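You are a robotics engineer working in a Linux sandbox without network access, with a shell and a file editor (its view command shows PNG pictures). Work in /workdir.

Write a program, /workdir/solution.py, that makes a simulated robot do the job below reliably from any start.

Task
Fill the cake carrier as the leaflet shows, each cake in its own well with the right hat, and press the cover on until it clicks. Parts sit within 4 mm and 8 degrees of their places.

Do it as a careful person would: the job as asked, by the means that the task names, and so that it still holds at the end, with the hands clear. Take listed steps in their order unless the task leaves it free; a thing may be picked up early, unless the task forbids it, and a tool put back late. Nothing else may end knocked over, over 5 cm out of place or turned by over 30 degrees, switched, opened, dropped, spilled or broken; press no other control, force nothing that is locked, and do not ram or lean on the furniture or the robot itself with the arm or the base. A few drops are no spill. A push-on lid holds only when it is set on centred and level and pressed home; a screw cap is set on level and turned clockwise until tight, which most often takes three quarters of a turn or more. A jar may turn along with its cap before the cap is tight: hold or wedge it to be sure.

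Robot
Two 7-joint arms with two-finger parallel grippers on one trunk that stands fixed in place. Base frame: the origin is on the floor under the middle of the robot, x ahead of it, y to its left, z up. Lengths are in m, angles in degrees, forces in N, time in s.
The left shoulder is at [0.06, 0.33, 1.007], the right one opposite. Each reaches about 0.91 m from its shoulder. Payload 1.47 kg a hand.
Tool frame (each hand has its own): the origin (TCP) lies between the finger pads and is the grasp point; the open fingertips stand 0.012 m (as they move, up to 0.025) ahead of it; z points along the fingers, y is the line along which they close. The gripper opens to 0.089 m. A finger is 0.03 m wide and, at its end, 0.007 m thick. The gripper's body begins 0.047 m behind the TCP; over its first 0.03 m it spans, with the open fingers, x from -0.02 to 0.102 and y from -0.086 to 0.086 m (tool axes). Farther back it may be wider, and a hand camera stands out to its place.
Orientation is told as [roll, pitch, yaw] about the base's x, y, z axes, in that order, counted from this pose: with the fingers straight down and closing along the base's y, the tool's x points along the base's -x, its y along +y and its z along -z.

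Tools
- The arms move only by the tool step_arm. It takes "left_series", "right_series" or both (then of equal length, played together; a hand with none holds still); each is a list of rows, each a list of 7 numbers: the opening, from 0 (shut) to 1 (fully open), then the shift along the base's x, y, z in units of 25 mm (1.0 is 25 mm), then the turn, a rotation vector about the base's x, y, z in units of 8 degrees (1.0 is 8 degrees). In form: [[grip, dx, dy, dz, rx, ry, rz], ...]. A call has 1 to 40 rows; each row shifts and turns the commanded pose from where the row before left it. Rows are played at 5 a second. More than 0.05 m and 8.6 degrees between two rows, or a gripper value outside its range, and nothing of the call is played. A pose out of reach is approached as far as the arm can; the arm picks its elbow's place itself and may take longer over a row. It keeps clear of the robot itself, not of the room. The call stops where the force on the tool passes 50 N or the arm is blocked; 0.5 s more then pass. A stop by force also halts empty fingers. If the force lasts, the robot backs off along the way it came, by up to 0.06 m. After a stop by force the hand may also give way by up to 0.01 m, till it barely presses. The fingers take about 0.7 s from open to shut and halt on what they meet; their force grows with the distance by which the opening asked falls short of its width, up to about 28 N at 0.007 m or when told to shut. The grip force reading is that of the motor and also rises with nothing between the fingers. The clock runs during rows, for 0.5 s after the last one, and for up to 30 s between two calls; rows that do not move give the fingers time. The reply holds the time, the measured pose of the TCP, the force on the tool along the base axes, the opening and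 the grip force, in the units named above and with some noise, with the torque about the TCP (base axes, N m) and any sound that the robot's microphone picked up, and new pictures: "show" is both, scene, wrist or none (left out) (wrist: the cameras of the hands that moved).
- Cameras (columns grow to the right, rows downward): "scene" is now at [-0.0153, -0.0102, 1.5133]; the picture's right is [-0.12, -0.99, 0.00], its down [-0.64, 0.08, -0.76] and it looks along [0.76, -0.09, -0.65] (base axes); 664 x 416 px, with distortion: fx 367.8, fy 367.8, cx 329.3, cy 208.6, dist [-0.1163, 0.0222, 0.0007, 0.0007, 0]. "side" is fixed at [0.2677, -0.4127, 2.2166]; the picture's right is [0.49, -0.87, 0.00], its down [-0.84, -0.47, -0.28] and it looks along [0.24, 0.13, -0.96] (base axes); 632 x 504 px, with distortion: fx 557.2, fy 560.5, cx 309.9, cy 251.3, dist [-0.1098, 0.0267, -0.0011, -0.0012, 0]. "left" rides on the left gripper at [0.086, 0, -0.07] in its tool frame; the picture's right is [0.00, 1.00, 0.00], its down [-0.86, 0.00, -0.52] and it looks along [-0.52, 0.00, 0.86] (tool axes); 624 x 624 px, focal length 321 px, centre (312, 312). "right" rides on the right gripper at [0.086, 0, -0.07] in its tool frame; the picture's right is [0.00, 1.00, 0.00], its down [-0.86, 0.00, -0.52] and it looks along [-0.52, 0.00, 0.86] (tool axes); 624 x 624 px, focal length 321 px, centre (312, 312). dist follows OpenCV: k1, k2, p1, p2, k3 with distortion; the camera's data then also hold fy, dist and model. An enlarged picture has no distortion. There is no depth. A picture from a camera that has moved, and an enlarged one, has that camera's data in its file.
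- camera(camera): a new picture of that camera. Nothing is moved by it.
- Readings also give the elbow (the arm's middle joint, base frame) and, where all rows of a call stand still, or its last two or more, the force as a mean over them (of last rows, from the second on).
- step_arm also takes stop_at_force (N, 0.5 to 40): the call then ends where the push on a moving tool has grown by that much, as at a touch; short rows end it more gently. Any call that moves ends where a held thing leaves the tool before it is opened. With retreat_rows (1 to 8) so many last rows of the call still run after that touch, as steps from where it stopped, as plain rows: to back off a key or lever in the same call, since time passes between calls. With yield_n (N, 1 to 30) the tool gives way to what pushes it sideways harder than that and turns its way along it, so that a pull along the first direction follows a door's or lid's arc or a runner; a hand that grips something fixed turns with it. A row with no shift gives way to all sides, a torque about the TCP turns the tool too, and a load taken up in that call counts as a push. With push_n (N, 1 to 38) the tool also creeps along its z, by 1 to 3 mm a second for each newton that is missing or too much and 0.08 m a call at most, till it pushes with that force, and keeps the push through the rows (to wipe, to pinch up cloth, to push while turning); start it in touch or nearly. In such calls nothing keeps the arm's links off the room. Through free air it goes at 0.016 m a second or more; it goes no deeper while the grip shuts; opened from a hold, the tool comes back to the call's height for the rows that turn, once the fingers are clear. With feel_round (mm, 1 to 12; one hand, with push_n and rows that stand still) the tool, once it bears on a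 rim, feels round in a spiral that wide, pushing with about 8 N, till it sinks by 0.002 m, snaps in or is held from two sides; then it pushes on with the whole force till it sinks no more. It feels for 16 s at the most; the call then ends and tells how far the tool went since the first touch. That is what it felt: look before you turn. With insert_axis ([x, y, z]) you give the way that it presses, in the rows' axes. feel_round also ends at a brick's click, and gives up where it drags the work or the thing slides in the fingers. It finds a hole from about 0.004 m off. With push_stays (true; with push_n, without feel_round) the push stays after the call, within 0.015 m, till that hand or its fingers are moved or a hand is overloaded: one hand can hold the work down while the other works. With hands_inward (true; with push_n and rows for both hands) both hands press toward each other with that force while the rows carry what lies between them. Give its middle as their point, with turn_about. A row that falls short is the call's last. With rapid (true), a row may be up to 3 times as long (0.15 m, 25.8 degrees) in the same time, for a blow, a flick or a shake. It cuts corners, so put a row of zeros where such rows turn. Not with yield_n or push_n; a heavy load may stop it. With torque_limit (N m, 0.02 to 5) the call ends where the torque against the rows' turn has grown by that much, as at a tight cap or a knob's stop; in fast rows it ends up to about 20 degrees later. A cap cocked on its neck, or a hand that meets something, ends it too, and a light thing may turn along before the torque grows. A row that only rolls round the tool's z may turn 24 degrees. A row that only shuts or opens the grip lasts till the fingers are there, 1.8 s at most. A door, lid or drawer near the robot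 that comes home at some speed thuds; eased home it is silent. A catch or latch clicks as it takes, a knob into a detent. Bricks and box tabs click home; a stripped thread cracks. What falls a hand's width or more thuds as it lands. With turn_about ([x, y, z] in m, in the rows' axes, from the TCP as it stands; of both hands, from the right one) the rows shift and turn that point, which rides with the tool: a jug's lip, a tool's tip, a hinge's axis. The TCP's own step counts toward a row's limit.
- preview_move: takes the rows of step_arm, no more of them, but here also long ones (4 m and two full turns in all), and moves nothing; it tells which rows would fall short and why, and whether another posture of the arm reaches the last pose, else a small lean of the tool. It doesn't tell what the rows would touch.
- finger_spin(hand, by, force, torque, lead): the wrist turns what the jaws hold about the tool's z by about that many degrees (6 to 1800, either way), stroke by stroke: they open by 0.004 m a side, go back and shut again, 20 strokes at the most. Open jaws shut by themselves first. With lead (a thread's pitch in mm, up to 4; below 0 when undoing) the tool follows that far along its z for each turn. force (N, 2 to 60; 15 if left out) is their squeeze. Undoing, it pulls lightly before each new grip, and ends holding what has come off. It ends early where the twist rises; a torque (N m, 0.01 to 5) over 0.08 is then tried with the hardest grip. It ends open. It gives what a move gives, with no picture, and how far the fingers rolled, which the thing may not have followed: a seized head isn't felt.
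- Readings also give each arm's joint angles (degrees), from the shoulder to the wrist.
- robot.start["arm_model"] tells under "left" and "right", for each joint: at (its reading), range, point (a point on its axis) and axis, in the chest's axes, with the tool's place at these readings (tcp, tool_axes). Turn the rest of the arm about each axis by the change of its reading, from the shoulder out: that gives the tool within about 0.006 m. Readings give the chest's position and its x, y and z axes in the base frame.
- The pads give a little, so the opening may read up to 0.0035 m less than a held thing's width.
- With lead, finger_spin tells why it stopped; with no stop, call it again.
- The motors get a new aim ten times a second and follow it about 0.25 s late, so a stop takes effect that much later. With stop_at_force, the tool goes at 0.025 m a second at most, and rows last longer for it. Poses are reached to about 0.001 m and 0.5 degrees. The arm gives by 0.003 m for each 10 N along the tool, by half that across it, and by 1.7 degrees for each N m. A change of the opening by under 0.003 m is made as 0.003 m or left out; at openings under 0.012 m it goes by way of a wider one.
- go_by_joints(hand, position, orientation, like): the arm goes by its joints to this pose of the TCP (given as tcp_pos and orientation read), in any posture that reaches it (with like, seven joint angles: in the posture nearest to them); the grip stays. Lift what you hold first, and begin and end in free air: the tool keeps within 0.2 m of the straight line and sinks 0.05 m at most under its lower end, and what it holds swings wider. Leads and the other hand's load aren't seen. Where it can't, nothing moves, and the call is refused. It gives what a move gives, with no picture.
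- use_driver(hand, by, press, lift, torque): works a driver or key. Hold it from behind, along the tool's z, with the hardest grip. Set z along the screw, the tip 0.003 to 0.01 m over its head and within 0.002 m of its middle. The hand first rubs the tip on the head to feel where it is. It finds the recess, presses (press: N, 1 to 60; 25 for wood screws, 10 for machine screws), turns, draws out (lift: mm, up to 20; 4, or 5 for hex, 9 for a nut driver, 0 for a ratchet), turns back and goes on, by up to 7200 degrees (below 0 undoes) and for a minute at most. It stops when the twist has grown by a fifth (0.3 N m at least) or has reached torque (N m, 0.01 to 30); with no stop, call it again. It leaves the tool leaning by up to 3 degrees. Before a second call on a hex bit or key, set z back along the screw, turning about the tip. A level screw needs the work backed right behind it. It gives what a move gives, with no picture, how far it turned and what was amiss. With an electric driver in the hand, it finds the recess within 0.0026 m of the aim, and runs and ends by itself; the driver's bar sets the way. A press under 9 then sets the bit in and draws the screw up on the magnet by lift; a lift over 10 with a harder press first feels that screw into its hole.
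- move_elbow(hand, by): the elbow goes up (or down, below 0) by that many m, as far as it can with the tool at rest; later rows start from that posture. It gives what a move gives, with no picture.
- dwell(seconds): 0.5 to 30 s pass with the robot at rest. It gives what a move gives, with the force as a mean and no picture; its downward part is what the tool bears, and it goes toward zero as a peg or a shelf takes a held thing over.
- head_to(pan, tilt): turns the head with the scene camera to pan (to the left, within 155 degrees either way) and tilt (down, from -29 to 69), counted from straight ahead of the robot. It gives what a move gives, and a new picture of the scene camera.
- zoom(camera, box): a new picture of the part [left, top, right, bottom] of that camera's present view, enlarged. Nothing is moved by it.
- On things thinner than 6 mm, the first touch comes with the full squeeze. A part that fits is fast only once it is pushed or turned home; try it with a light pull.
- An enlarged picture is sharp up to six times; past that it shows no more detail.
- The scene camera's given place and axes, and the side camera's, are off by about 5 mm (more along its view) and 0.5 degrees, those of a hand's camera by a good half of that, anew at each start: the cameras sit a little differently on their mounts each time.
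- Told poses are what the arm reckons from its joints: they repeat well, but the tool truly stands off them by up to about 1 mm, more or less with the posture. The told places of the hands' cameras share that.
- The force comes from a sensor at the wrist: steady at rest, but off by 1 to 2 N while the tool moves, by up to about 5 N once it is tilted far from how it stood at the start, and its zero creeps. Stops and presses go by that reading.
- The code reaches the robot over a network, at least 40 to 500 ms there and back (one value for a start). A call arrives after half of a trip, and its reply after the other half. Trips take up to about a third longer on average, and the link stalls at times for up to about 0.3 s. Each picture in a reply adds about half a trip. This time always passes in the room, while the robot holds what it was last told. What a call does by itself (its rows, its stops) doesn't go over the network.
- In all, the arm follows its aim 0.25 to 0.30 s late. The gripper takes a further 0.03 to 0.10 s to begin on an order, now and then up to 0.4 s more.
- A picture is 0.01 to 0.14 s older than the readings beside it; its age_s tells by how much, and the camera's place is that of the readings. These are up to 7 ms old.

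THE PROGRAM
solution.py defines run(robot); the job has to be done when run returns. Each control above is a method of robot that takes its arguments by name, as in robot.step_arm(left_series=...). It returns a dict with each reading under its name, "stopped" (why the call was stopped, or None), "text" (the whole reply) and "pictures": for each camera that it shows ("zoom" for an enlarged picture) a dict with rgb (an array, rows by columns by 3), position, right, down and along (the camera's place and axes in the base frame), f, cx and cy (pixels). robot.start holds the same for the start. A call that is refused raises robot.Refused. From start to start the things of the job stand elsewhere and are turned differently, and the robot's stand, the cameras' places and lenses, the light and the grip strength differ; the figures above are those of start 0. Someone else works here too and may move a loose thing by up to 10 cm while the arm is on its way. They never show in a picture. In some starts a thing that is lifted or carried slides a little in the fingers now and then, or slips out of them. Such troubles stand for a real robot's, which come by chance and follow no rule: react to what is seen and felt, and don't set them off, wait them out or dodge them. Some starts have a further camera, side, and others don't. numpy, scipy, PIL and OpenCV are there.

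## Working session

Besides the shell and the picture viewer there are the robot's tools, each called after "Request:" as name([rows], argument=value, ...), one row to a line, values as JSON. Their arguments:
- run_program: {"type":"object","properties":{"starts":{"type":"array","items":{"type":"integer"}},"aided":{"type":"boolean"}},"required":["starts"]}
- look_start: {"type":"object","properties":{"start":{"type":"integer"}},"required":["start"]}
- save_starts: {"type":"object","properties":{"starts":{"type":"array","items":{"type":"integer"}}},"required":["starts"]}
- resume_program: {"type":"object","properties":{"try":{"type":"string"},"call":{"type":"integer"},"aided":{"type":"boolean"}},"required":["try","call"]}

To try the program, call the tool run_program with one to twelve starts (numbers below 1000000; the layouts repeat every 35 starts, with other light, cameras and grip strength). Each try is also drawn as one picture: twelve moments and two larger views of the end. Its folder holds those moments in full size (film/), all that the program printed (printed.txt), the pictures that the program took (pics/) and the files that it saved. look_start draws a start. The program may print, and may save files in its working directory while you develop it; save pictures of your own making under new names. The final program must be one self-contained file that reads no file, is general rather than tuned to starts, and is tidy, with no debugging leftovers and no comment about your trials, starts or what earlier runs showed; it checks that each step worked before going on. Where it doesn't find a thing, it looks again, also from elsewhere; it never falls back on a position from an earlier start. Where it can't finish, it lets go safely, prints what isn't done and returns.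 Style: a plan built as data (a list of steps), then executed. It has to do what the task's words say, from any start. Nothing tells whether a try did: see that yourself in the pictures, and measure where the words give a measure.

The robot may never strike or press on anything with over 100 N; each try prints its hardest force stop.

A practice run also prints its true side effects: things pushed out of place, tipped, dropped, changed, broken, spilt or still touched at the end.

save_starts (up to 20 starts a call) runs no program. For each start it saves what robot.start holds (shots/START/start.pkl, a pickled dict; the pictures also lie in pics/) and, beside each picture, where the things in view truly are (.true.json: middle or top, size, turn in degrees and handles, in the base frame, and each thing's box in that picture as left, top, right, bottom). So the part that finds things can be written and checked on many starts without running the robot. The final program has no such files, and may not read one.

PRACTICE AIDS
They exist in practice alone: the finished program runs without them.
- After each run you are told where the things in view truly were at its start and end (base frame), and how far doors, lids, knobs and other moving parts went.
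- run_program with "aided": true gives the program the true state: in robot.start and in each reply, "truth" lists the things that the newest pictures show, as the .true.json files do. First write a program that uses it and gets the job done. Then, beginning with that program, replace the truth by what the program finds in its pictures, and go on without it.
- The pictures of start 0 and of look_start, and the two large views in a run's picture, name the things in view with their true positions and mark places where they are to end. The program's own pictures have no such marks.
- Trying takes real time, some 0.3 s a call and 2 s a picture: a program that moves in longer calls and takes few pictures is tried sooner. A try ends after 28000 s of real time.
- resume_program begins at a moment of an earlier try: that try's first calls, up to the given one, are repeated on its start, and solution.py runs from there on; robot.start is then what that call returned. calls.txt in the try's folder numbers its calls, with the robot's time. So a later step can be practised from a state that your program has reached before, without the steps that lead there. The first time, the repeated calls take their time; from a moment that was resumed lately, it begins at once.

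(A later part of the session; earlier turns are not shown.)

```bash
cd /workdir && ls && wc -l src/* && cat build.sh && cat src/a_geom.py src/b_view.py
```

```text
F.pkl
a.py
b.py
build.sh
dd.py
devlib.py
devtail.py
dl.py
dv.py
ed.py
exp.py
exp2.py
exp3.py
exp_hat.py
inject.py
kin.py
lg.sh
mont.py
pics
refine.py
runs
shots
sim.sh
solution.py
src
start0
stats.py
t4.py
t5.py
t_fall.py
t_find.py
t_plan.py
t_sim.py
t_start.py
t_state.py
t_table.py
tab.py
tables.pkl
   98 src/a_geom.py
  216 src/b_view.py
  277 src/c_things.py
  375 src/d_arm.py
  325 src/e_room.py
  615 src/f_job.py
 1906 total
#!/bin/sh
# build.sh [final]
cd /workdir
python - "$1" <<'P'
import glob,sys
s='\n\n'.join(open(f).read().strip('\n')+'\n' for f in sorted(glob.glob('src/*.py')))
if sys.argv[1]!='final': s+=open('devtail.py').read()
compile(s,'solution.py','exec'); open('solution.py','w').write(s)
P
wc -l solution.py
"""Fill a cake carrier as its leaflet shows and press the cover on.

Poses are 4 x 4 matrices in the base frame, lengths are in m and angles in degrees.
"""
import copy
import functools
import itertools
from dataclasses import dataclass, field, replace

import cv2
import numpy as np
from scipy.spatial.transform import Rotation

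# ---------------------------------------------------------------- geometry

X, Y, Z = np.eye(3)
TABLE_Z = 0.74
FINGERS_DOWN = np.diag([-1.0, 1.0, -1.0, 1.0])


def frame(axes=np.eye(3), origin=(0, 0, 0)):
    pose = np.eye(4)
    pose[:3, :3], pose[:3, 3] = axes, origin
    return pose


def shift(x=0.0, y=0.0, z=0.0):
    return frame(origin=(x, y, z))


def turn(axis, degrees):
    return frame(Rotation.from_rotvec(np.asarray(axis) * degrees, degrees=True).as_matrix())


def planar(x, y, yaw, z=TABLE_Z):
    return shift(x, y, z) @ turn(Z, yaw)


@functools.cache
def symmetries(count):
    return np.array([turn(Z, 360 * k / count) for k in range(count)])


def apply(pose, points):
    """Points (n x 3) carried by one pose or by a stack of poses."""
    return np.asarray(points, float) @ np.swapaxes(pose[..., :3, :3], -1, -2) + pose[..., None, :3, 3]


def inverse(pose):
    return np.linalg.inv(pose)


def norm(v):
    return np.linalg.norm(v, axis=-1)


def unit(v):
    return v / norm(v)[..., None]


def heading(v):
    return np.degrees(np.arctan2(v[1], v[0]))


def tilt(pose):
    return np.degrees(np.arccos(np.clip(pose[2, 2], -1, 1)))


def angle(a, b):
    """The turn between poses, or between a stack of poses and one."""
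    trace = (a[..., :3, :3] * b[:3, :3]).sum((-1, -2))
    return np.degrees(np.arccos(np.clip((trace - 1) / 2, -1, 1)))


def squared(pose):
    """The pose turned about its own z till its y is level."""
    return planar(*pose[:2, 3], heading(pose[:, 2]), pose[2, 3]) @ turn(Y, tilt(pose))


def tool(yaw, lean):
    """The hand's turn with the fingers leaning towards yaw and its camera on the side of yaw."""
    return turn(Z, yaw) @ turn(Y, -lean) @ FINGERS_DOWN @ turn(Z, 180)


def grid(xs, ys, zs):
    return np.array(list(itertools.product(*map(np.atleast_1d, (xs, ys, zs)))), float)


def ring(radius, z, count=24):
    a = np.arange(count) * 2 * np.pi / count
    return np.stack([radius * np.cos(a), radius * np.sin(a), np.full(count, z)], 1)


def outline(a, b, z, step=0.03):
    """Points round a rectangle with the half sides a and b."""
    xs, ys = (np.linspace(-h, h, int(2 * h / step) + 2) for h in (a, b))
    return np.vstack([grid(xs, (-b, b), z), grid((-a, a), ys[1:-1], z)])


# ---------------------------------------------------------------- pictures

# Ranges of log(red / green), of log(blue / green) and of brightness, and the softness of the first two.
COLOURS = {
    "wood": ((0.05, 0.4), (-0.7, -0.24), (60, 999), 0.07),
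    "block": ((0.19, 0.32), (-0.6, -0.3), (90, 999), 0.035),
    "teal": ((-9, -0.25), (-0.42, 0.1), (20, 999), 0.12),
    "pale teal": ((-9, -0.08), (-0.45, 0.1), (20, 999), 0.06),
    "white": ((-0.1, 0.07), (-0.21, 0.12), (80, 999), 0.04),
    "cream": ((-0.02, 0.135), (-0.45, -0.1), (110, 999), 0.03),
    "paper": ((0.02, 0.125), (-0.34, -0.17), (80, 999), 0.02),
    "dark": ((-9, 9), (-9, 9), (-99, 75), 0.1),
    "chocolate": ((0.1, 0.62), (-0.8, -0.1), (-99, 85), 0.06),
    "red velvet": ((0.72, 9), (-0.8, 0.25), (20, 999), 0.15),
    "lemon": ((0.0, 0.65), (-9, -0.68), (60, 999), 0.12),
    "gold": ((0.0, 0.65), (-9, -0.68), (60, 999), 0.12),
    "pink": ((0.3, 0.95), (-0.08, 0.6), (45, 999), 0.1),
    "green": ((-9, -0.15), (-9, -0.42), (25, 999), 0.12),
    "blue": ((-9, -0.08), (0.15, 9), (25, 999), 0.1),
}


def within(value, limits, soft):
    return np.clip(np.minimum(value - limits[0], limits[1] - value) / (2 * soft) + 0.5, 0, 1)


def likeness(rgb, colour):
    """How well colours match a named one, from 0 to 1."""
    redness, blueness, brightness, soft = COLOURS[colour]
    r, g, b = np.moveaxis(rgb + 8, -1, 0)
    return (within(np.log(r / g), redness, soft) * within(np.log(b / g), blueness, soft)
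            * within(np.maximum(np.maximum(r, g), b) - 8, brightness, 20))


def specks(rgb):
    """Where small dark spots lie on wood, from 0 to 1."""
    around = cv2.medianBlur(np.uint8(np.clip(rgb, 0, 255)), 9).astype(np.float32)
    depth = 1 - (rgb[..., 0] + 8) / (around[..., 0] + 8)
    return cv2.dilate(np.clip(depth * 5 - 0.75, 0, 1) * likeness(around, "wood"), np.ones((5, 5)))


def wood_gains(picture):
    """The gains that give the table top its standard colour."""
    pixels = np.asarray(picture["rgb"], np.float32)[::4, ::4].reshape(-1, 3)
    pixels = pixels[pixels[:, 1] > 60]
    warmth = (pixels[:, 0] - pixels[:, 2]) / (pixels[:, 0] + pixels[:, 2])
    level = np.percentile(warmth, 88)
    for _ in range(4):
        wood = np.abs(warmth - level) < 0.05
        level = np.median(warmth[wood])
    return np.float32((170, 142, 92)) / np.median(pixels[wood], 0)


def sample(image, pixels):
    at = np.clip(pixels - 0.5, -10, 5000).astype(np.float32)
    return cv2.remap(image, at[..., 0], at[..., 1], cv2.INTER_LINEAR)


class View:
    """A colour-corrected picture with its camera and a mask of where it shows the room."""

    def __init__(self, picture, gains):
        self.rgb = np.asarray(picture["rgb"], np.float32) * gains
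        axes = np.array([picture[name] for name in ("right", "down", "along")]).T
        self.pose = frame(axes, picture["position"])
        self.tool = None
        self.focal = np.array([picture["f"], picture.get("fy", picture["f"])])
        self.centre = np.array([picture["cx"], picture["cy"]])
        self.dist = picture.get("dist")
        self.open = np.ones(self.rgb.shape[:2], np.float32)
        self.maps = {}

    @property
    def eye(self):
        return self.pose[:3, 3]

    def project(self, points):
        local = (points - self.eye) @ self.pose[:3, :3]
        xy = local[..., :2] / np.maximum(local[..., 2:], 1e-4)
        if self.dist is not None:
            r2 = np.minimum((xy ** 2).sum(-1, keepdims=True), 2.0)
            xy = xy * (1 + self.dist[0] * r2 + self.dist[1] * r2 ** 2)
        return xy * self.focal + self.centre

    def copy(self):
        twin = copy.copy(self)
        twin.open = self.open.copy()
        return twin

    def hide(self, points):
        """Mask out what a convex body covers."""
        pixels = np.clip(self.project(points), -3000, 3000).astype(np.int32)
        cv2.fillConvexPoly(self.open, cv2.convexHull(pixels), 0)

    def colour(self, name):
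        if name not in self.maps:
            self.maps[name] = specks(self.rgb) if name == "speck" else likeness(self.rgb, name)
        return self.maps[name]


def sweep(views, probes, centre, half, cell, yaws):
    """Slide and turn probes (colour, weight, points) over the table; gives score, yaw and place for each cell."""
    reach = int(max(norm(points[:, :2]).max() for _, _, points in probes) / cell) + 2
    nx, ny = (2 * int(h / cell) + 1 for h in half)
    xs = centre[0] + (np.arange(nx + 2 * reach) - reach - nx // 2) * cell
    ys = centre[1] + (np.arange(ny + 2 * reach) - reach - ny // 2) * cell
    plane = np.stack([*np.meshgrid(xs, ys, indexing="ij"), np.zeros((len(xs), len(ys)))], -1)
    probes = [(name, weight, points, np.round(points[:, 2] / cell) * cell) for name, weight, points in probes]
    layers = {}
    for z in {z for *_, heights in probes for z in heights}:
        pixels = [view.project(plane + Z * (TABLE_Z + z)) for view in views]
        seen = [sample(view.open, at) for view, at in zip(views, pixels)]
        for name in {name for name, *_, heights in probes if z in heights}:
            total = sum(sample(view.colour(name), at) * s for view, at, s in zip(views, pixels, seen))
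            layers[name, z] = total / np.maximum(sum(seen), 1)
    best, best_yaw = np.full((nx, ny), -9, np.float32), np.zeros((nx, ny))
    for yaw in yaws:
        score = np.zeros((nx, ny), np.float32)
        for name, weight, points, heights in probes:
            cells = np.rint(apply(turn(Z, yaw), points)[:, :2] / cell).astype(int) + reach
            part = np.zeros_like(score)
            for (i, j), z in zip(cells, heights):
                part += layers[name, z][i:i + nx, j:j + ny]
            score += part * (weight / len(points))
        best_yaw[score > best] = yaw
        best = np.maximum(best, score)
    return best, best_yaw, plane[reach:-reach, reach:-reach, :2]


@dataclass
class Edge:
    """The border of a colour: the outline of convex points, or (with a side) a loop through them.

    With normals, only the stretches count whose surface faces the camera by more than the least cosine.
    """
    colour: str
    points: np.ndarray
    side: int = 0
    normals: np.ndarray = None
    least: float = 0.1

    def trace(self, view, pose):
        """Points along the border as the view shows it, and the picture's directions out of the colour."""
        placed = apply(pose, self.points)
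        pixels = view.project(placed)
        a = np.arange(len(pixels)) if self.side else cv2.convexHull(np.float32(pixels), returnPoints=False)[:, 0]
        b = np.roll(a, -1)
        lengths = norm(pixels[b] - pixels[a]) + 1e-9
        if self.normals is not None:
            facing = (unit(view.eye - placed) * (self.normals @ pose[:3, :3].T)).sum(1)
            lengths *= facing[a] + facing[b] > 2 * self.least
        ends = np.cumsum(lengths)
        count = int(min(ends[-1] / 3, 100))
        along = (np.arange(count) + 0.5) * ends[-1] / max(count, 1)
        k = np.searchsorted(ends, along)
        rest = ((ends[k] - along) / lengths[k])[:, None]
        way = (pixels[b] - pixels[a])[k] / lengths[k, None]
        points = rest * self.points[a[k]] + (1 - rest) * self.points[b[k]]
        return points, way[:, ::-1] * (1, -1) * (self.side or 1)

    def match(self, view, pose, reach):
        """For each visible point: the point, its direction, where its border is (NaN if nowhere), metres a pixel."""
        points, out = self.trace(view, pose)
        pixels = view.project(apply(pose, points))
        if len(points):
            shown = sample(view.open, pixels[:, None] + out[:, None] * np.c_[[-2, 2]]).min(1) > 0.99
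            points, out, pixels = points[shown], out[shown], pixels[shown]
        if not len(points):
            return None
        scale = norm(apply(pose, points) - view.eye) / view.focal[0]
        span = int(max(reach / scale.mean(), 2)) + 3
        offsets = np.arange(-span, span + 1.0)
        across = pixels[:, None] + out[:, None] * offsets[:, None]
        rgb, inside = sample(view.rgb, across), sample(view.colour(self.colour), across)
        falls = np.maximum(inside[:, :-4], inside[:, 1:-3]) - np.minimum(inside[:, 3:-1], inside[:, 4:])
        contrast = norm(rgb[:, 2:] - rgb[:, :-2])
        strength = np.sqrt(contrast[:, 1:-1]) * np.maximum(falls, 0) * (1 - 0.4 * np.abs(offsets[2:-2]) / span)
        rows, best = np.arange(len(points)), strength.argmax(1)
        before, peak, after = (contrast[rows, best + i] for i in range(3))
        fine = np.clip((after - before) / np.maximum(2 * (2 * peak - before - after), 1e-3), -0.7, 0.7)
        found = np.where((falls[rows, best] > 0.25) & (peak > 8), offsets[best + 2] + fine, np.nan)
        return points, out, (pixels * out).sum(1) + found, scale


def fit(views, edges, pose, slack, reaches=(0.006, 0.004, 0.002, 0.001), axes=np.eye(3)):
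    """Move a pose until its edges lie on those in the pictures; gives the pose and the share of edges found.

    slack says how far it may go: along three axes (m) and about them (degrees).
    """
    def moved(step):
        step = step * slack
        spin = Rotation.from_rotvec(axes @ step[3:], degrees=True).as_matrix()
        return frame(spin @ pose[:3, :3], pose[:3, 3] + axes @ step[:3])

    def misses(step):
        at = moved(step)
        return np.concatenate([((view.project(apply(at, points)) * out).sum(1) - border) * scale
                               for view, points, out, border, scale in matches])

    step, share = np.zeros(6), 0.0
    for reach in reaches:
        found = [(view, edge.match(view, moved(step), reach)) for view in views for edge in edges]
        matches = [(view, *match) for view, match in found if match]
        if not matches:
            return pose, 0.0
        noise = np.concatenate([match[-1] for match in matches]) + 0.0003
        for tolerance in np.geomspace(reach, reach / 3, 4):
            miss = misses(step)
            good = np.isfinite(miss)
            slopes = np.stack([(misses(step + 0.01 * one) - miss) / 0.01 for one in np.eye(6)], 1)[good]
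            weights = (1 / (1 + (miss / np.maximum(tolerance, noise / 2)) ** 2) ** 2 / noise ** 2)[good]
            normal = slopes.T * weights
            step -= np.linalg.solve(normal @ slopes + np.eye(6), normal @ miss[good] + step)
        share = np.sum(np.abs(np.nan_to_num(misses(step), nan=1.0)) < 1.2 * noise) / max(len(noise), 50)
    return moved(step), share
```

```bash
cd /workdir && cat src/c_things.py
```

```text
# ---------------------------------------------------------------- the things: shapes and looks

FLAVOURS = ("chocolate", "red velvet", "lemon")
HAT_COLOURS = ("pink", "green", "blue")
FLOOR = 0.004
WELLS = grid((-0.076, 0, 0.076), (-0.04, 0.04), 0)
CAKE_TOP = 0.046
BLOCK_TOP = 0.024
BLOCK_HOLES = grid(np.linspace(-0.12, 0.12, 6), 0, BLOCK_TOP)
HAT_LYING = shift(0, 0, 0.0142) @ turn(Y, 103.3)
HAT_BAND = np.vstack([ring(0.0125, z, 48) for z in (0, 0.009)])
LEAFLET_SHEET = shift(0, 0, 0.0057) @ turn(Y, 30) @ frame(np.array([-Y, Z, -X]).T)
LEAFLET_PLAN = LEAFLET_SHEET @ shift(0.1265, 0.064, 0)
PLAN_SCALE = 0.55
LEVEL_SLACK = (0.004, 0.004, 0.0001, 0.02, 0.02, 2)
# The printed colours, as logarithms of their red, green and blue against the paper's.
INKS = {"chocolate": (-1.01, -1.1, -1.14), "red velvet": (-0.54, -1.03, -1.06), "lemon": (-0.11, -0.36, -0.87),
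        "pink": (-0.48, -0.87, -0.67), "green": (-1.04, -0.67, -0.97), "blue": (-1.05, -0.81, -0.51)}


def corners(a, b, zs):
    return grid((-a, a), (-b, b), zs)


def radial(lift=0.0):
    return unit(ring(1, lift))


def cone_radius(z):
    return 0.0123 - (z - 0.009) * 0.341


def ball(centre, radius):
    return np.vstack([ring(radius * np.cos(a), radius * np.sin(a), 16) for a in np.linspace(-1.4, 1.4, 9)]) + centre


def box(a, b, bottom, top, x=0.0, y=0.0):
    return shift(x, y, (bottom + top) / 2), (a, b, (top - bottom) / 2), 0.0


def bead(z, radius):
    return shift(0, 0, z), (0, 0, 0), radius


@dataclass
class Shape:
    """What a kind of thing looks like, how it may rest on the table and what room it takes."""
    edges: list
    rests: list
    turns: int
    boxes: list
    slack: tuple = LEVEL_SLACK
    squash: float = 0.0
    foot: np.ndarray = None
    tipped_edges: list = None


def base_shape(colour):
    rim = np.vstack([outline(0.1165, 0.081, 0.02), outline(0.122, 0.086, 0.004)])
    probes = [("teal", 1, rim), ("teal", -1, outline(0.136, 0.1, 0.004)), ("wood", -1, outline(0.09, 0.055, 0.004))]
    hull = np.vstack([corners(0.1254, 0.0894, (0, 0.005)), corners(0.118, 0.0823, 0.022)])
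    walls = [box(0.003, 0.084, 0, 0.022, x=x) for x in (-0.117, 0.117)]
    walls += [box(0.12, 0.003, 0, 0.022, y=y) for y in (-0.081, 0.081)]
    return Shape([Edge("teal", hull)], [(np.eye(4), probes)], 2, walls + [box(0.126, 0.09, 0, FLOOR)])


def insert_shape(colour):
    plate = np.vstack([grid((-0.106, -0.038, 0.038, 0.106), np.linspace(-0.07, 0.07, 7), 0.016),
                       grid((-0.076, 0, 0.076), (-0.072, 0.072), 0.016)])
    holes = np.vstack([ring(0.014, 0.016, 6) + well for well in WELLS])
    probes = [("white", 1, plate), ("white", -0.7, holes), ("white", -0.3, outline(0.124, 0.088, 0.016))]
    edges = [Edge("white", ring(0.0244, z) + well, 1, radial() * way)
             for well in WELLS for z, way in ((0.017, 1), (0.014, -1))]
    return Shape(edges + [Edge("white", corners(0.1142, 0.0782, (0.014, 0.017)))], [(np.eye(4), probes)], 2,
                 [box(0.114, 0.078, 0, 0.017), box(0.03, 0.007, 0.017, 0.042)])


def cover_shape(colour):
    bars = [(0.1211, 0.1234), (-0.0873, 0.0873)], [(-0.1234, 0.1234), (0.0847, 0.0873)]
    edges = [Edge("pale teal", grid(*bar, (0, 0.006)) * (way, way, 1)) for bar in bars for way in (1, -1)]
    probes = [("pale teal", 0.7, outline(0.122, 0.086, 0.003)), ("teal", -0.7, outline(0.108, 0.072, 0.003)),
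              ("teal", 0.6, grid(np.linspace(-0.045, 0.045, 7), 0, 0.136)),
              ("teal", -0.4, outline(0.065, 0.025, 0.136))]
    return Shape(edges + [Edge("teal", corners(0.0494, 0.0077, (0.1305, 0.141)))] * 2, [(np.eye(4), probes)], 2,
                 [box(0.123, 0.087, 0, 0.112), box(0.05, 0.008, 0.112, 0.142)])


def cake_shape(colour):
    profile = [(0.021, 0), (0.0253, 0.026), (0.0259, 0.03), (0.0244, 0.034), (0.019, 0.037)]
    body = np.vstack([ring(r, z, 32) for r, z in profile])
    hole = Edge("cream", ring(0.0023, 0.0431), 1, Z, 0.625)
    edges = [Edge(colour, body, 0, np.outer(body[:, 2] == 0, -Z), -0.15), hole, hole]
    upright = [(colour, 1, ring(0.0228, 0.033, 16)), (colour, -0.5, ring(0.012, 0.042, 8)),
               ("cream", 0.4, ring(0.015, 0.042, 8)), (colour, -0.4, ring(0.038, 0.033, 16))]
    toppled = [(colour, 0.9, grid(0, (-0.017, 0, 0.017), (0.005, 0.016, 0.027))),
               ("cream", 0.3, grid(0, (-0.008, 0, 0.008), 0.043)),
               (colour, -0.6, np.vstack([grid(0, (-0.036, 0.036), (0, 0.03)), grid(0, 0, (-0.015, 0.046))]))]
    rests = [(shift(0, 0, FLOOR), upright), (shift(0, 0, 0.015) @ turn(Y, 33), upright),
             (shift(0, 0, 0.021) @ turn(Y, 81), toppled)]
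    bun = shift(0, 0, 0.025), (0.0045, 0.0045, 0), 0.021
    return Shape(edges, rests, 0, [bun], (0.004, 0.004, 0.002, 6, 6, 6), 0.115, body, [Edge(colour, body), hole, hole])


def hat_shape(colour):
    flank = radial(0.341)
    stripes = ((0.009, 1), (0.016, -1), (0.0182, 1), (0.026, -1), (0.0282, 1))
    cone = np.vstack([ring(cone_radius(z), z) for z in (0.009, 0.039)])
    edges = [Edge(colour, ring(cone_radius(z) + 0.00013, z), -side, flank) for z, side in stripes]
    edges += [Edge(colour, cone, 0, np.vstack([flank, flank]), -0.15), Edge("white", ball(Z * 0.0439, 0.0041)),
              Edge("gold", HAT_BAND, 0, -Z, 0.4)]
    body = np.vstack([grid(0, (-0.007, 0, 0.007), 0.014), grid(0, (-0.003, 0.003), 0.023), grid(0, 0, 0.033)])
    beside = np.vstack([grid(0, (-0.018, 0.018), (0.01, 0.02)), grid(0, (-0.012, 0.012), 0.035), grid(0, 0, -0.006)])
    lying = [(colour, 1.2, body), ("white", 0.3, grid(0, 0, 0.043)), (colour, -0.8, beside)]
    upright = [(colour, 1.2, ring(0.0095, 0.014, 8)), ("white", 0.3, grid(0, 0, 0.043)),
               (colour, -0.8, ring(0.024, 0.02, 8))]
    rests = [(HAT_LYING, lying), (shift(0, 0, 0.011) @ turn(Y, 62), lying), (shift(0, 0, 0.03), upright),
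             (shift(0, 0, FLOOR + CAKE_TOP), upright)]
    beads = [bead(0.005, 0.0131), bead(0.021, 0.0085), bead(0.033, 0.005), bead(0.044, 0.0042), bead(-0.013, 0.003)]
    return Shape(edges, rests, 0, beads, (0.004, 0.004, 0.003, 15, 15, 15), foot=HAT_BAND)


def block_shape(colour):
    probes = [("block", 0.5, grid(np.linspace(-0.134, 0.134, 12), (-0.018, 0, 0.018), BLOCK_TOP)),
              ("block", -0.3, outline(0.152, 0.038, BLOCK_TOP, 0.02)), ("speck", 1, BLOCK_HOLES)]
    edges = [Edge("block", corners(0.14, 0.025, (0, BLOCK_TOP)))]
    edges += [Edge("wood", ring(0.0022, 0, 12) + hole, 1) for hole in BLOCK_HOLES]
    return Shape(edges, [(np.eye(4), probes)], 1, [box(0.14, 0.025, 0, BLOCK_TOP)])


def sheet_shape(colour):
    probes = [("paper", 1, outline(0.122, 0.06, 0.004, 0.015)), ("paper", -1, outline(0.142, 0.08, 0.004, 0.015))]
    return Shape([Edge("paper", corners(0.129, 0.0665, 0.004))], [(np.eye(4), probes)], 2,
                 [box(0.135, 0.073, 0, 0.004)])


def leaflet_shape(colour):
    paper = apply(LEAFLET_SHEET, grid(np.linspace(-0.2, 0.2, 11), (0.005, 0.138), 0))
    around = np.vstack([grid(np.linspace(-0.2, 0.2, 11), -0.015, 0), grid((-0.225, 0.225), (0.02, 0.06, 0.1), 0)])
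    probes = [("white", 0.6, paper), ("white", -0.6, apply(LEAFLET_SHEET, around)),
              ("teal", 0.6, apply(LEAFLET_PLAN, outline(0.066, 0.046, 0))),
              ("teal", -0.6, apply(LEAFLET_PLAN, outline(0.05, 0.03, 0)))]
    edges = [Edge("white", apply(LEAFLET_SHEET, grid((-0.21, 0.21), (0, 0.297), 0))),
             Edge("teal", apply(LEAFLET_PLAN, corners(0.0695, 0.0495, 0)))]
    sheet = LEAFLET_SHEET @ shift(0, 0.1485, -0.004), (0.21, 0.15, 0.006), 0.0
    return Shape(edges, [(np.eye(4), probes)], 1, [sheet, box(0.08, 0.21, 0, 0.03, x=0.075)],
                 (0.006, 0.006, 0.002, 0.3, 1, 3))


SHAPES = {"base": base_shape, "insert": insert_shape, "cover": cover_shape, "cake": cake_shape, "hat": hat_shape,
          "block": block_shape, "sheet": sheet_shape, "leaflet": leaflet_shape}


class Thing:
    def __init__(self, kind, colour="", pose=None):
        self.kind, self.colour, self.pose = kind, colour, pose
        self.shape, self.share, self.wedged = SHAPES[kind](colour), 0.0, False

    def __str__(self):
        return f"{self.colour} {self.kind}".strip()

    @property
    def middle(self):
        return apply(self.pose, [Z * self.shape.boxes[0][0][2, 3]])[0]

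    @property
    def radius(self):
        return norm(self.hull() - self.middle).max()

    def at(self, pose):
        return Thing(self.kind, self.colour, pose)

    def is_a(self, other):
        return (self.kind, self.colour) == (other.kind, other.colour)

    def is_over(self, base):
        points = apply(inverse(base.pose) @ self.pose, self.balls()[:, :3])
        return (np.abs(points[:, :2]) < (0.12, 0.084)).all(1).any()

    def boxes(self):
        return [(self.pose @ pose, half, pad) for pose, half, pad in self.shape.boxes]

    def balls(self):
        """Balls (x, y, z, radius) in the thing's own frame that mark out its room."""
        parts = []
        for pose, half, pad in self.shape.boxes:
            points = apply(pose, grid(*(np.linspace(-h, h, int(np.ceil(2 * h / 0.03)) + 1) for h in half)))
            parts.append(np.c_[points, np.full(len(points), pad)])
        return np.vstack(parts)

    def hull(self):
        balls = self.balls()
        return apply(self.pose, (balls[:, None, :3] + (balls[:, None, 3:] + 0.001) * ball(0, 1)[::3]).reshape(-1, 3))

    def measure(self, views, slack=None):
        """Move the thing to where it fits the pictures best; gives the share of its edges that they show.

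        A small thing that seems sunk into the table, or a hat just above it, is put on it along the line of sight.
        """
        shape = self.shape
        for reach in (0.008, 0.003):
            edges = shape.tipped_edges if shape.tipped_edges and tilt(self.pose) > 20 else shape.edges
            self.pose, self.share = fit(views, edges, self.pose, slack or shape.slack, np.geomspace(reach, 0.001, 4))
        if not shape.turns:
            self.pose = squared(self.pose)
            above = apply(self.pose, shape.foot)[:, 2].min() - TABLE_Z
            sight = self.pose[:3, 3] - views[-1].eye
            if above < (0.003 if self.kind == "hat" else 0):
                self.pose = shift(*(-sight * above / sight[2])) @ self.pose
                self.share *= above > -0.012
        return self.share

    def odd_rests(self):
        """Ways in which the thing may lie on other things after a fall."""
        raised = [(shift(z=z) @ rest, probes) for rest, probes in self.shape.rests for z in (0, 0.018, 0.034, 0.05)]
        if not self.shape.turns:
            return [(rest @ turn(Y, tip), probes) for rest, probes in raised for tip in (0, -20, 30)]
        tips = [turn(axis, degrees) for axis in ring(1, 0, 8) for degrees in (7, 14, 21, 28)]
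        return raised + [(shift(z=-apply(tip, self.balls()[:, :3])[:, 2].min()) @ tip, raised[0][1]) for tip in tips]

    def candidates(self, views, centre, half, count, rests=None):
        """The likeliest poses in a rectangle of the table, as (score, pose), best first."""
        small = self.shape.turns == 0
        cell, apart = (0.003, 0.025) if small else (0.004, 0.08)
        found = []
        for rest, probes in rests or self.shape.rests:
            yaws = np.arange(0, 360 / max(self.shape.turns, 1), 15 if small else 3)
            yaws = [0] if small and tilt(rest) < 1 else yaws
            probes = [(colour, weight, apply(rest, points)) for colour, weight, points in probes]
            score, yaw, place = sweep(views, probes, centre, half, cell, yaws)
            for _ in range(count):
                best = np.unravel_index(score.argmax(), score.shape)
                found.append((score[best], planar(*place[best], yaw[best]) @ rest))
                score[norm(place - place[best]) < apart] = -9
        return sorted((one for one in found if one[0] > 0.4), key=lambda one: -one[0])


def find_table(view):
    """The table's frame: its origin in the middle of the near edge, its x away from the robot."""
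    def rim(inset):
        return np.vstack([grid(inset, np.linspace(-0.58, 0.58, 30), 0),
                          grid(np.linspace(0.02, 0.45, 15), (inset - 0.6, 0.6 - inset), 0)])

    probes = [("wood", side, np.vstack([rim(side * 0.005), rim(side * 0.02)])) for side in (1, -1)]
    score, yaw, place = sweep([view], probes, (0.4, -0.05), (0.25, 0.3), 0.004, np.arange(-15, 15.1, 0.5))
    best = np.unravel_index(score.argmax(), score.shape)
    return planar(*place[best], yaw[best]), score[best]


def find(views, part, centre, half, count):
    """Up to count things like a part in a rectangle of the table, the surest first."""
    trials = []
    for score, pose in part.candidates(views, centre, half, count + 1):
        thing = part.at(pose)
        trials.append((thing.measure(views) + score / 3, thing))
    found = []
    for _, thing in sorted(trials, key=lambda trial: -trial[0]):
        if all(norm(thing.middle - other.middle) > 0.02 for other in found):
            found.append(thing)
    return found[:count]


def read_leaflet(view, leaflet):
    """The flavour and the hat that the leaflet's view from above shows in each well, or None if it is unclear."""
    pose, share = fit([view], leaflet.shape.edges[1:], leaflet.pose, leaflet.shape.slack)

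    def colours(points):
        return sample(view.rgb, view.project(apply(pose @ LEAFLET_PLAN, points * PLAN_SCALE))[None])[0] + 1

    def ink(well, radii, names):
        seen = np.log(colours(np.vstack([ring(r, 0) for r in radii]) + well).mean(0) / paper)
        name = min(names, key=lambda name: norm(seen - INKS[name]))
        return name if norm(seen - INKS[name]) < 0.3 else None

    paper = np.median(colours(grid((-0.038, 0.038), (-0.06, -0.04, 0.04, 0.06), 0)), 0)
    recipe = [(ink(well, (0.0215, 0.023), FLAVOURS), ink(well, (0.006, 0.008, 0.01), HAT_COLOURS)) for well in WELLS]
    return recipe if share > 0.7 and all(map(all, recipe)) else None
```

```bash
cd /workdir && cat src/d_arm.py
```

```text
# ---------------------------------------------------------------- the robot's body and its motion

FULL_WIDTH = 0.0888
CAMERA_AT = np.array([0.086, 0.0, -0.07])
CAMERA_LEAN = 31.0
PADS_SEEN_OFF = np.array([0.00125, 0.0, -0.00205])


class Trouble(Exception):
    """A step went wrong and is worth another try."""


def tip_ahead(width):
    """How far the fingertips stand ahead of the TCP."""
    return np.sqrt(0.055 ** 2 - (width / 2 - 0.009) ** 2) - 0.030


@functools.cache
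def hand_balls(width):
    """The gripper and its camera as balls (x, y, z, radius) in the tool frame."""
    tip, half = tip_ahead(width), width / 2
    tips = [(x, half + y, tip - 0.0015, 0.0015) for x in (-0.0135, 0.0135) for y in (0.0015, 0.0055)]
    pads = [(x, half + 0.0035, tip - back, 0.0035) for x in (-0.0115, 0, 0.0115) for back in (0.0035, 0.012)]
    shanks = [(x, half + 0.006, tip - back, 0.006) for x in (-0.009, 0.009) for back in (0.023, 0.035)]
    side = np.array(tips + pads + shanks + [
        (0, half + 0.014, tip - 0.048, 0.017), (0, half + 0.026, tip - 0.063, 0.019),
        (0, half / 2 + 0.031, tip / 2 - 0.077, 0.02), (0, 0.017, -0.067, 0.024),
        (0, 0.024, -0.095, 0.032), (0.086, 0.007, -0.076, 0.027), (0, 0.04, -0.17, 0.02)])
    middle = [(0.05, 0, -0.092, 0.019), (0, 0, -0.125, 0.044), (0, 0, -0.16, 0.044), (-0.04, 0, -0.1, 0.017)]
    back_box = [(-0.053, y, z, 0.004) for y in (-0.012, 0, 0.012) for z in (-0.085, -0.1, -0.115)]
    return np.vstack([side, side * (1, -1, 1, 1), middle, back_box])


def carried(pose, balls):
    return np.c_[apply(pose, balls[:, :3]), balls[:, 3]]


class Solids:
    """Obstacles, each a box (pose, half sides) padded by a radius."""

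    def __init__(self, boxes):
        poses, halves, pads = zip(*boxes)
        self.into, self.half, self.pad = inverse(np.array(poses)), np.array(halves, float), np.array(pads)

    def distances(self, points, which=slice(None)):
        into = self.into[which].astype(np.float32)
        local = points.astype(np.float32) @ into[:, :3, :3].reshape(-1, 3).T + into[:, :3, 3].ravel()
        out = np.abs(local).reshape(len(points), -1, 3) - self.half[which].astype(np.float32)
        x, y, z = out[..., 0], out[..., 1], out[..., 2]
        beyond = np.sqrt(np.maximum(x, 0) ** 2 + np.maximum(y, 0) ** 2 + np.maximum(z, 0) ** 2)
        return beyond + np.minimum(np.maximum(np.maximum(x, y), z), 0) - self.pad[which]

    def gap(self, points, radii):
        """The least clearance, up to 0.05, of each of n sets of balls (n x k x 3)."""
        if points.size > 60000 and len(points) > 1:
            return np.concatenate([self.gap(half, radii) for half in np.array_split(points, 2)])
        middles = points.mean(0)
        spread = norm(points - middles).max(0) + radii
        near = self.distances(middles) - spread[:, None] < 0.05
        gaps = np.full(len(points), 0.05)
        balls = near.any(1)
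        if balls.any():
            each = self.distances(points[:, balls].reshape(-1, 3), near.any(0)).min(1)
            gaps = np.minimum(gaps, (each.reshape(len(points), -1) - radii[balls]).min(1))
        return gaps


def spins(axis, angles):
    return Rotation.from_rotvec(np.outer(angles, axis)).as_matrix()


class Arm:
    """Kinematics of one arm; joint angles are in radians."""

    UPPER = np.array([0.0525, 0, 0.293])
    FORE = np.array([-0.0775, 0, 0.3425])
    HAND = np.array([-0.076, 0, 0.2468])
    FLIP = np.diag([-1.0, -1.0, 1.0])
    LINKS = [("shoulder", [(0, 0, -0.19, 0.055), (0, 0, -0.1, 0.055)]),
             ("upper", [(0, 0.085, 0, 0.055), (0, 0.08, 0.1, 0.055), (0, 0, 0.17, 0.055)]),
             ("elbow", [(0, 0, 0, 0.055), (0, 0.09, 0, 0.052), (-0.0775, 0.085, 0.06, 0.052),
                        (-0.0775, 0, 0.08, 0.05), (-0.0775, 0, 0.17, 0.05)]),
             ("fore", [(0, 0.04, -0.13, 0.045), (0, 0.075, -0.07, 0.04), (0, 0.075, 0, 0.045)]),
             ("wrist", [(0, 0, 0, 0.047), (-0.076, 0, -0.025, 0.047), (-0.076, 0, 0.02, 0.045),
                        (-0.076, 0, 0.07, 0.043)])]
    RADII = np.array([ball[3] for _, balls in LINKS for ball in balls])

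    def __init__(self, start, name):
        model = start["arm_model"][name]
        self.name, self.side = name, 1 if name == "left" else -1
        self.limits = np.radians(np.array(model["range"]) + (6, -6))
        self.limits[1, 0] = np.radians(-62)
        self.shoulder = np.array(start["chest position"]) + model["point"][0]

    def frames(self, q):
        """Axes and origin of each link for a stack of postures."""
        k, n = -self.side, len(q)
        shoulder = np.tile(self.shoulder, (n, 1))
        upper = spins(Z, k * q[:, 0]) @ spins(Y, q[:, 1])
        rolled = upper @ spins(Z, k * q[:, 2])
        elbow_at, elbow = shoulder + rolled @ self.UPPER, rolled @ spins(Y, q[:, 3])
        wrist_at, fore = elbow_at + elbow @ self.FORE, elbow @ spins(Z, k * q[:, 4])
        wrist = fore @ spins(Y, q[:, 5])
        return {"shoulder": (np.tile(np.eye(3), (n, 1, 1)), shoulder), "upper": (upper, shoulder),
                "elbow": (elbow, elbow_at), "fore": (fore, wrist_at), "wrist": (wrist, wrist_at),
                "tool": (wrist @ spins(Z, k * q[:, 6]) @ self.FLIP, wrist_at + wrist @ self.HAND)}

    def tool_pose(self, q):
        axes, origin = self.frames(q[None])["tool"]
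        return frame(axes[0], origin[0])

    def solve(self, pose):
        """The postures that reach a pose, for each of a fine row of angles of the last joint."""
        k = -self.side
        q7 = np.radians(np.arange(-168, 169, 2.0))
        wrist = pose[:3, :3] @ self.FLIP @ spins(Z, -k * q7)
        span = pose[:3, 3] - wrist @ self.HAND - self.shoulder
        a, b = norm(self.UPPER), norm(self.FORE)
        cos_bend = (norm(span) ** 2 - a * a - b * b) / (2 * a * b)
        fits = np.abs(cos_bend) < 0.99
        if not fits.any():
            return np.zeros((0, 7))
        q7, wrist, span = q7[fits], wrist[fits], unit(span[fits])
        q4 = np.arccos(cos_bend[fits]) + np.arctan2(*self.UPPER[::2]) - np.arctan2(*self.FORE[::2])
        bend = spins(Y, q4)
        own_span, own_fore = unit(self.UPPER + bend @ self.FORE), bend[:, :, 2]
        along = (own_span * own_fore).sum(1)
        own_out = own_fore - along[:, None] * own_span
        lean = (wrist[:, :, 1] * span).sum(1)
        across = wrist[:, :, 1] - lean[:, None] * span + 1e-12
        cos_swivel = -along * lean / (norm(own_out) * norm(across))
        sin_swivel = np.sqrt(np.clip(1 - cos_swivel ** 2, 0, 1))
        own = np.stack([own_span, unit(own_out), np.cross(own_span, unit(own_out))], -2)
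        found = []
        for sign in (1, -1):
            out = cos_swivel[:, None] * unit(across) + sign * sin_swivel[:, None] * np.cross(span, unit(across))
            rolled = np.stack([span, out, np.cross(span, out)], -1) @ own
            rest = np.swapaxes(rolled @ bend, 1, 2) @ wrist
            q5, q6 = np.arctan2(-rest[:, 0, 1], rest[:, 1, 1]), np.arctan2(-rest[:, 2, 0], rest[:, 2, 2])
            for way in (1, -1):
                q1 = np.arctan2(way * rolled[:, 1, 2], way * rolled[:, 0, 2])
                q2 = way * np.arccos(np.clip(rolled[:, 2, 2], -1, 1))
                q3 = np.arctan2(way * rolled[:, 2, 1], -way * rolled[:, 2, 0])
                found.append(np.stack([k * q1, q2, k * q3, q4, k * q5, q6, q7], 1)[sin_swivel > 0])
        q = np.vstack(found)
        return q[((q > self.limits[:, 0]) & (q < self.limits[:, 1])).all(1)]

    def strain(self, q):
        """How awkward postures are: twisted, near a limit or near a singularity."""
        spare = np.minimum(q - self.limits[:, 0], self.limits[:, 1] - q)
        return (q ** 2 @ (0.25, 0.05, 0.4, 0, 0.12, 0, 0.03) + np.exp(-spare / 0.1).sum(1)
                + 0.5 * np.exp(-(q[:, 5] / 0.2) ** 2) + np.exp(-(q[:, 3] - 0.5) / 0.15))

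    def balls(self, q, tool_balls):
        frames = self.frames(q)
        parts = [(name, np.array(balls)[:, :3] * (1, self.side, 1)) for name, balls in self.LINKS]
        points = [at @ np.swapaxes(frames[name][0], 1, 2) + frames[name][1][:, None]
                  for name, at in parts + [("tool", tool_balls[:, :3])]]
        return np.concatenate(points, 1), np.concatenate([self.RADII, tool_balls[:, 3]])

    def boxes(self, q, opening, berth, drop=0.0):
        """The arm as an obstacle with a berth round it, while it goes down by drop."""
        points, radii = self.balls(q[None], hand_balls(opening))
        return [(shift(*point - Z * drop / 2), Z * drop / 2, radius + berth) for point, radius in zip(points[0], radii)]

    def gap(self, q, tool_balls, solids, bare=False):
        """The clearance of each posture from itself and from the obstacles; bare leaves the tool out of the latter."""
        points, radii = self.balls(q, tool_balls)
        moving = slice(2, len(self.RADII) if bare else None)
        gaps = solids.gap(points[:, moving], radii[moving] + 0.012)
        for inner, outer, margin in ((slice(0, 5), slice(10, None), 0.025), (slice(5, 11), slice(17, None), 0.01)):
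            apart = norm(points[:, inner, None] - points[:, None, outer]) - radii[inner, None] - radii[outer]
            gaps = np.minimum(gaps, apart.min((1, 2)) - margin)
        return gaps

    def posture(self, pose, tool_balls, solids, near=None, pull=0.1, bare=False):
        """The easiest free posture for a pose and its cost, which is infinite where there is none."""
        q = self.solve(pose)
        cost = self.strain(q) + (0 if near is None else pull * ((q - near) ** 2).sum(1))
        order = np.argsort(cost)
        for batch in (order[:12], order[12::3]):
            if len(batch):
                gaps = self.gap(q[batch], tool_balls, solids, bare)
                if gaps.max() > 0:
                    total = np.where(gaps > 0, cost[batch] + 0.5 * np.exp(-np.abs(gaps) / 0.015), np.inf)
                    return q[batch[total.argmin()]], total.min()
        return None, np.inf

    def length(self, path):
        """How far the tool and the joints travel through some postures; the tool's ups and downs count double."""
        steps = np.vstack([np.linspace(a, b, 8) for a, b in zip(path, path[1:])])
        places = self.frames(steps)["tool"][1] * (1, 1, 2)
        return norm(np.diff(places, axis=0)).sum() + 0.05 * norm(np.diff(steps, axis=0)).sum()

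    def route(self, start, goal, tool_balls, solids, ease=0.0):
        """Postures that lead to the goal along free, straight lines in joint space, by a slim margin if need be."""
        ends = np.minimum(self.gap(np.array([start, goal]), tool_balls, solids), 0.004) - 0.002
        chance = np.random.default_rng(0)

        def free(a, b, margin=0.002):
            steps = np.linspace(a, b, int(np.abs(b - a).max() / 0.05) + 3)
            least = (ends + 0.04 * np.abs(steps[:, None] - (start, goal)).max(2)).min(1)
            return (self.gap(steps, tool_balls, solids) > np.minimum(least, margin) - ease).all()

        def tightened(*vias):
            path = np.array([start, *vias, goal])
            for k in chance.integers(1, len(path) - 1, 200):
                trial = path.copy()
                trial[k] += chance.uniform(0, 0.3) * (path[[k - 1, k + 1]].mean(0) - path[k])
                trial[k] = np.clip(trial[k] + chance.normal(0, 0.08, 7), *self.limits.T)
                if self.length(trial) < self.length(path) and all(free(trial[k], path[k + i], 0.012) for i in (-1, 1)):
                    path = trial
            return list(path[1:])

        if free(start, goal):
            return [goal]
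        from_start, from_goal = [], []
        for spread in np.linspace(0.1, 0.9, 300):
            via = start + chance.uniform() * (goal - start) + chance.normal(0, spread, 7) - 0.2 * np.eye(7)[1]
            via = np.clip(via, *self.limits.T)
            if self.gap(via[None], tool_balls, solids)[0] < 0.005 - ease:
                continue
            first, last = free(start, via), free(via, goal)
            if first and last:
                return tightened(via)
            pairs = [(via, b) for b in from_goal[-4:] if first] + [(a, via) for a in from_start[-4:] if last]
            for a, b in pairs:
                if free(a, b):
                    return tightened(a, b)
            from_start += [via] * int(first)
            from_goal += [via] * int(last)
        if ease < 0.01:
            return self.route(start, goal, tool_balls, solids, ease + 0.004)
        raise Trouble(f"no free way for the {self.name} arm")


class Hand(Arm):
    """One arm with its gripper and its camera, as it is driven."""

    def __init__(self, robot, name, hands):
        super().__init__(robot.start, name)
        self.robot, self.hands, self.reply = robot, hands, robot.start
        self.aim, self.opening = self.pose, FULL_WIDTH
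        self.gains = np.ones(3, np.float32)
        self.mount = self.told_mount = inverse(self.pose) @ View(robot.start["pictures"][name], self.gains).pose
        self.home = self.joints

    def read(self, what):
        return np.array(self.reply[f"{self.name}_{what}"], float)

    @property
    def pose(self):
        axes = Rotation.from_euler("xyz", self.read("orientation"), degrees=True).as_matrix()
        return frame(axes, self.read("tcp_pos")) @ FINGERS_DOWN

    @property
    def joints(self):
        return np.radians(self.read("joint angles"))

    @property
    def parked(self):
        return norm(self.pose[:3, 3] - self.tool_pose(self.home)[:3, 3]) < 0.015

    def took(self, reply, aim):
        """Take note of the reply to a move; tells whether that ended without a stop, which halts both hands."""
        self.aim = aim
        for hand in self.hands.values():
            hand.reply = reply
            hand.aim = hand.pose if reply["stopped"] else hand.aim
        return not reply["stopped"]

    def go(self, q, splits=4):
        """Go to a posture by the joints, in halves where the way is bent or is refused."""
        pose, half_way = self.tool_pose(q), (self.joints + q) / 2
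        sag = self.tool_pose(half_way)[:3, 3] - (pose[:3, 3] + self.pose[:3, 3]) / 2
        if not splits or (norm(sag) < 0.08 and sag[2] > -0.03):
            angles = Rotation.from_matrix((pose @ FINGERS_DOWN)[:3, :3]).as_euler("xyz", degrees=True)
            try:
                reply = self.robot.go_by_joints(hand=self.name, position=pose[:3, 3].tolist(),
                                                orientation=angles.tolist(), like=np.degrees(q).tolist())
            except self.robot.Refused as why:
                if not splits:
                    raise Trouble(f"the {self.name} arm refused a move: {why}")
            else:
                if not self.took(reply, pose):
                    raise Trouble(f"the {self.name} arm {reply['stopped']}")
                return
        self.go(half_way, splits - 1)
        self.go(q, splits - 1)

    def line(self, pose, stride=0.02, rest=0, **options):
        """Move straight to a pose; tells whether the hand got there without a stop."""
        way = pose[:3, 3] - self.aim[:3, 3]
        twist = Rotation.from_matrix(pose[:3, :3] @ self.aim[:3, :3].T).as_rotvec(degrees=True)
        count = int(np.clip(np.ceil(max(norm(way) / stride, norm(twist) / 5)), 1, 40 - rest))
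        grip = float(np.clip(self.opening / FULL_WIDTH, 0, 1))
        rows = [[grip, *(way / count / 0.025).tolist(), *(twist / count / 8).tolist()]] * count
        rows += [[grip] + [0.0] * 6] * rest
        return self.took(self.robot.step_arm(**{f"{self.name}_series": rows}, **options), pose)

    def lower(self, pose, force):
        """Go down to a pose, slowly for the last stretch; gives the height at which a touch ended that."""
        if self.line(shift(z=0.03) @ pose, 0.005, rest=1, stop_at_force=force + 1):
            self.aim = self.pose
            self.line(pose, 0.0015, rest=1, stop_at_force=force)
        return self.pose[2, 3] - pose[2, 3]

    def lift(self, pose):
        """Withdraw to a pose, also if a load stirs in the fingers on the way."""
        for _ in range(4):
            if self.line(pose, 0.01):
                break

    def bear(self, force):
        """A small step up or down that brings the upward force on the tool nearer to this one."""
        step = np.clip(0.0004 * (self.read("contact_force")[2] - force), -0.005, 0.005)
        self.line(shift(z=step) @ self.aim, 0.002, rest=4)

    def bear_down(self, force):
        for _ in range(8):
            if self.read("contact_force")[2] < force - 4:
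                self.bear(force)

    def grip(self, opening):
        if opening != self.opening:
            self.opening = opening
            self.line(self.aim, rest=2)

    def view(self, picture):
        """A picture of this hand's camera, with the gripper masked out."""
        view = View(picture, self.gains)
        view.tool = view.pose @ inverse(self.told_mount)
        view.pose = view.tool @ self.mount
        half = self.read("width") / 2
        tip = tip_ahead(2 * half)
        pad = grid((-0.017, 0.017), (half - 0.001, half + 0.014), (tip + 0.001, tip - 0.05))
        knuckle = np.vstack([grid((-0.017, 0.022), (half + 0.001, half + 0.03), tip - 0.037),
                             grid((-0.017, 0.022), (0.012, 0.1), -0.058)])
        body = grid((-0.03, 0.027), (-0.1, 0.1), (-0.046, -0.06))
        for part in (pad, pad * (1, -1, 1), knuckle, knuckle * (1, -1, 1), body):
            view.hide(apply(view.tool, part))
        return view

    def picture(self):
        self.line(self.aim, show="wrist")
        return self.reply["pictures"][self.name]

    def zoom(self, point, radius):
        self.line(self.aim)
        lens = self.robot.start["pictures"][self.name]
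        local = apply(inverse(self.pose @ self.mount), [point])[0]
        centre, scale = np.array([lens["cx"], lens["cy"]]), lens["f"] / local[2]
        half = min(radius * scale, centre.min())
        middle = np.clip(centre + local[:2] * scale, half, 2 * centre - half)
        box = np.r_[middle - half, middle + half].tolist()
        return self.view(self.robot.zoom(camera=self.name, box=box)["pictures"]["zoom"])

    def calibrate(self, pictures):
        """Take the colour balance from the table and the camera's true place from the open fingers' outlines."""
        self.gains = np.mean([wood_gains(picture) for picture in pictures], 0)
        views = [View(picture, self.gains) for picture in pictures]
        for view in views:
            view.pose = self.told_mount
        half, tip = self.read("width") / 2, tip_ahead(self.read("width"))
        pad = np.array([(-0.015, 0, -0.034), (-0.015, 0, -0.0015), (-0.0135, 0, 0), (0.0135, 0, 0),
                        (0.015, 0.002, -0.0004), (0.015, 0.0072, -0.0004), (0.015, 0.0072, -0.016)])
        edges = [Edge("dark", (pad + (0, half, tip)) * (1, side, 1) + PADS_SEEN_OFF) for side in (1, -1)]
        seen, _ = fit(views, edges, np.eye(4), (0.004,) * 3 + (0.3,) * 3, (0.01, 0.006, 0.003, 0.0015, 0.001))
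        self.mount = inverse(seen) @ self.told_mount


def camera_pose(place, yaw, lean):
    """The tool pose that has the camera at a place, looking lean degrees off straight down towards yaw."""
    return shift(*place) @ tool(yaw, CAMERA_LEAN + lean) @ shift(*-CAMERA_AT)
```

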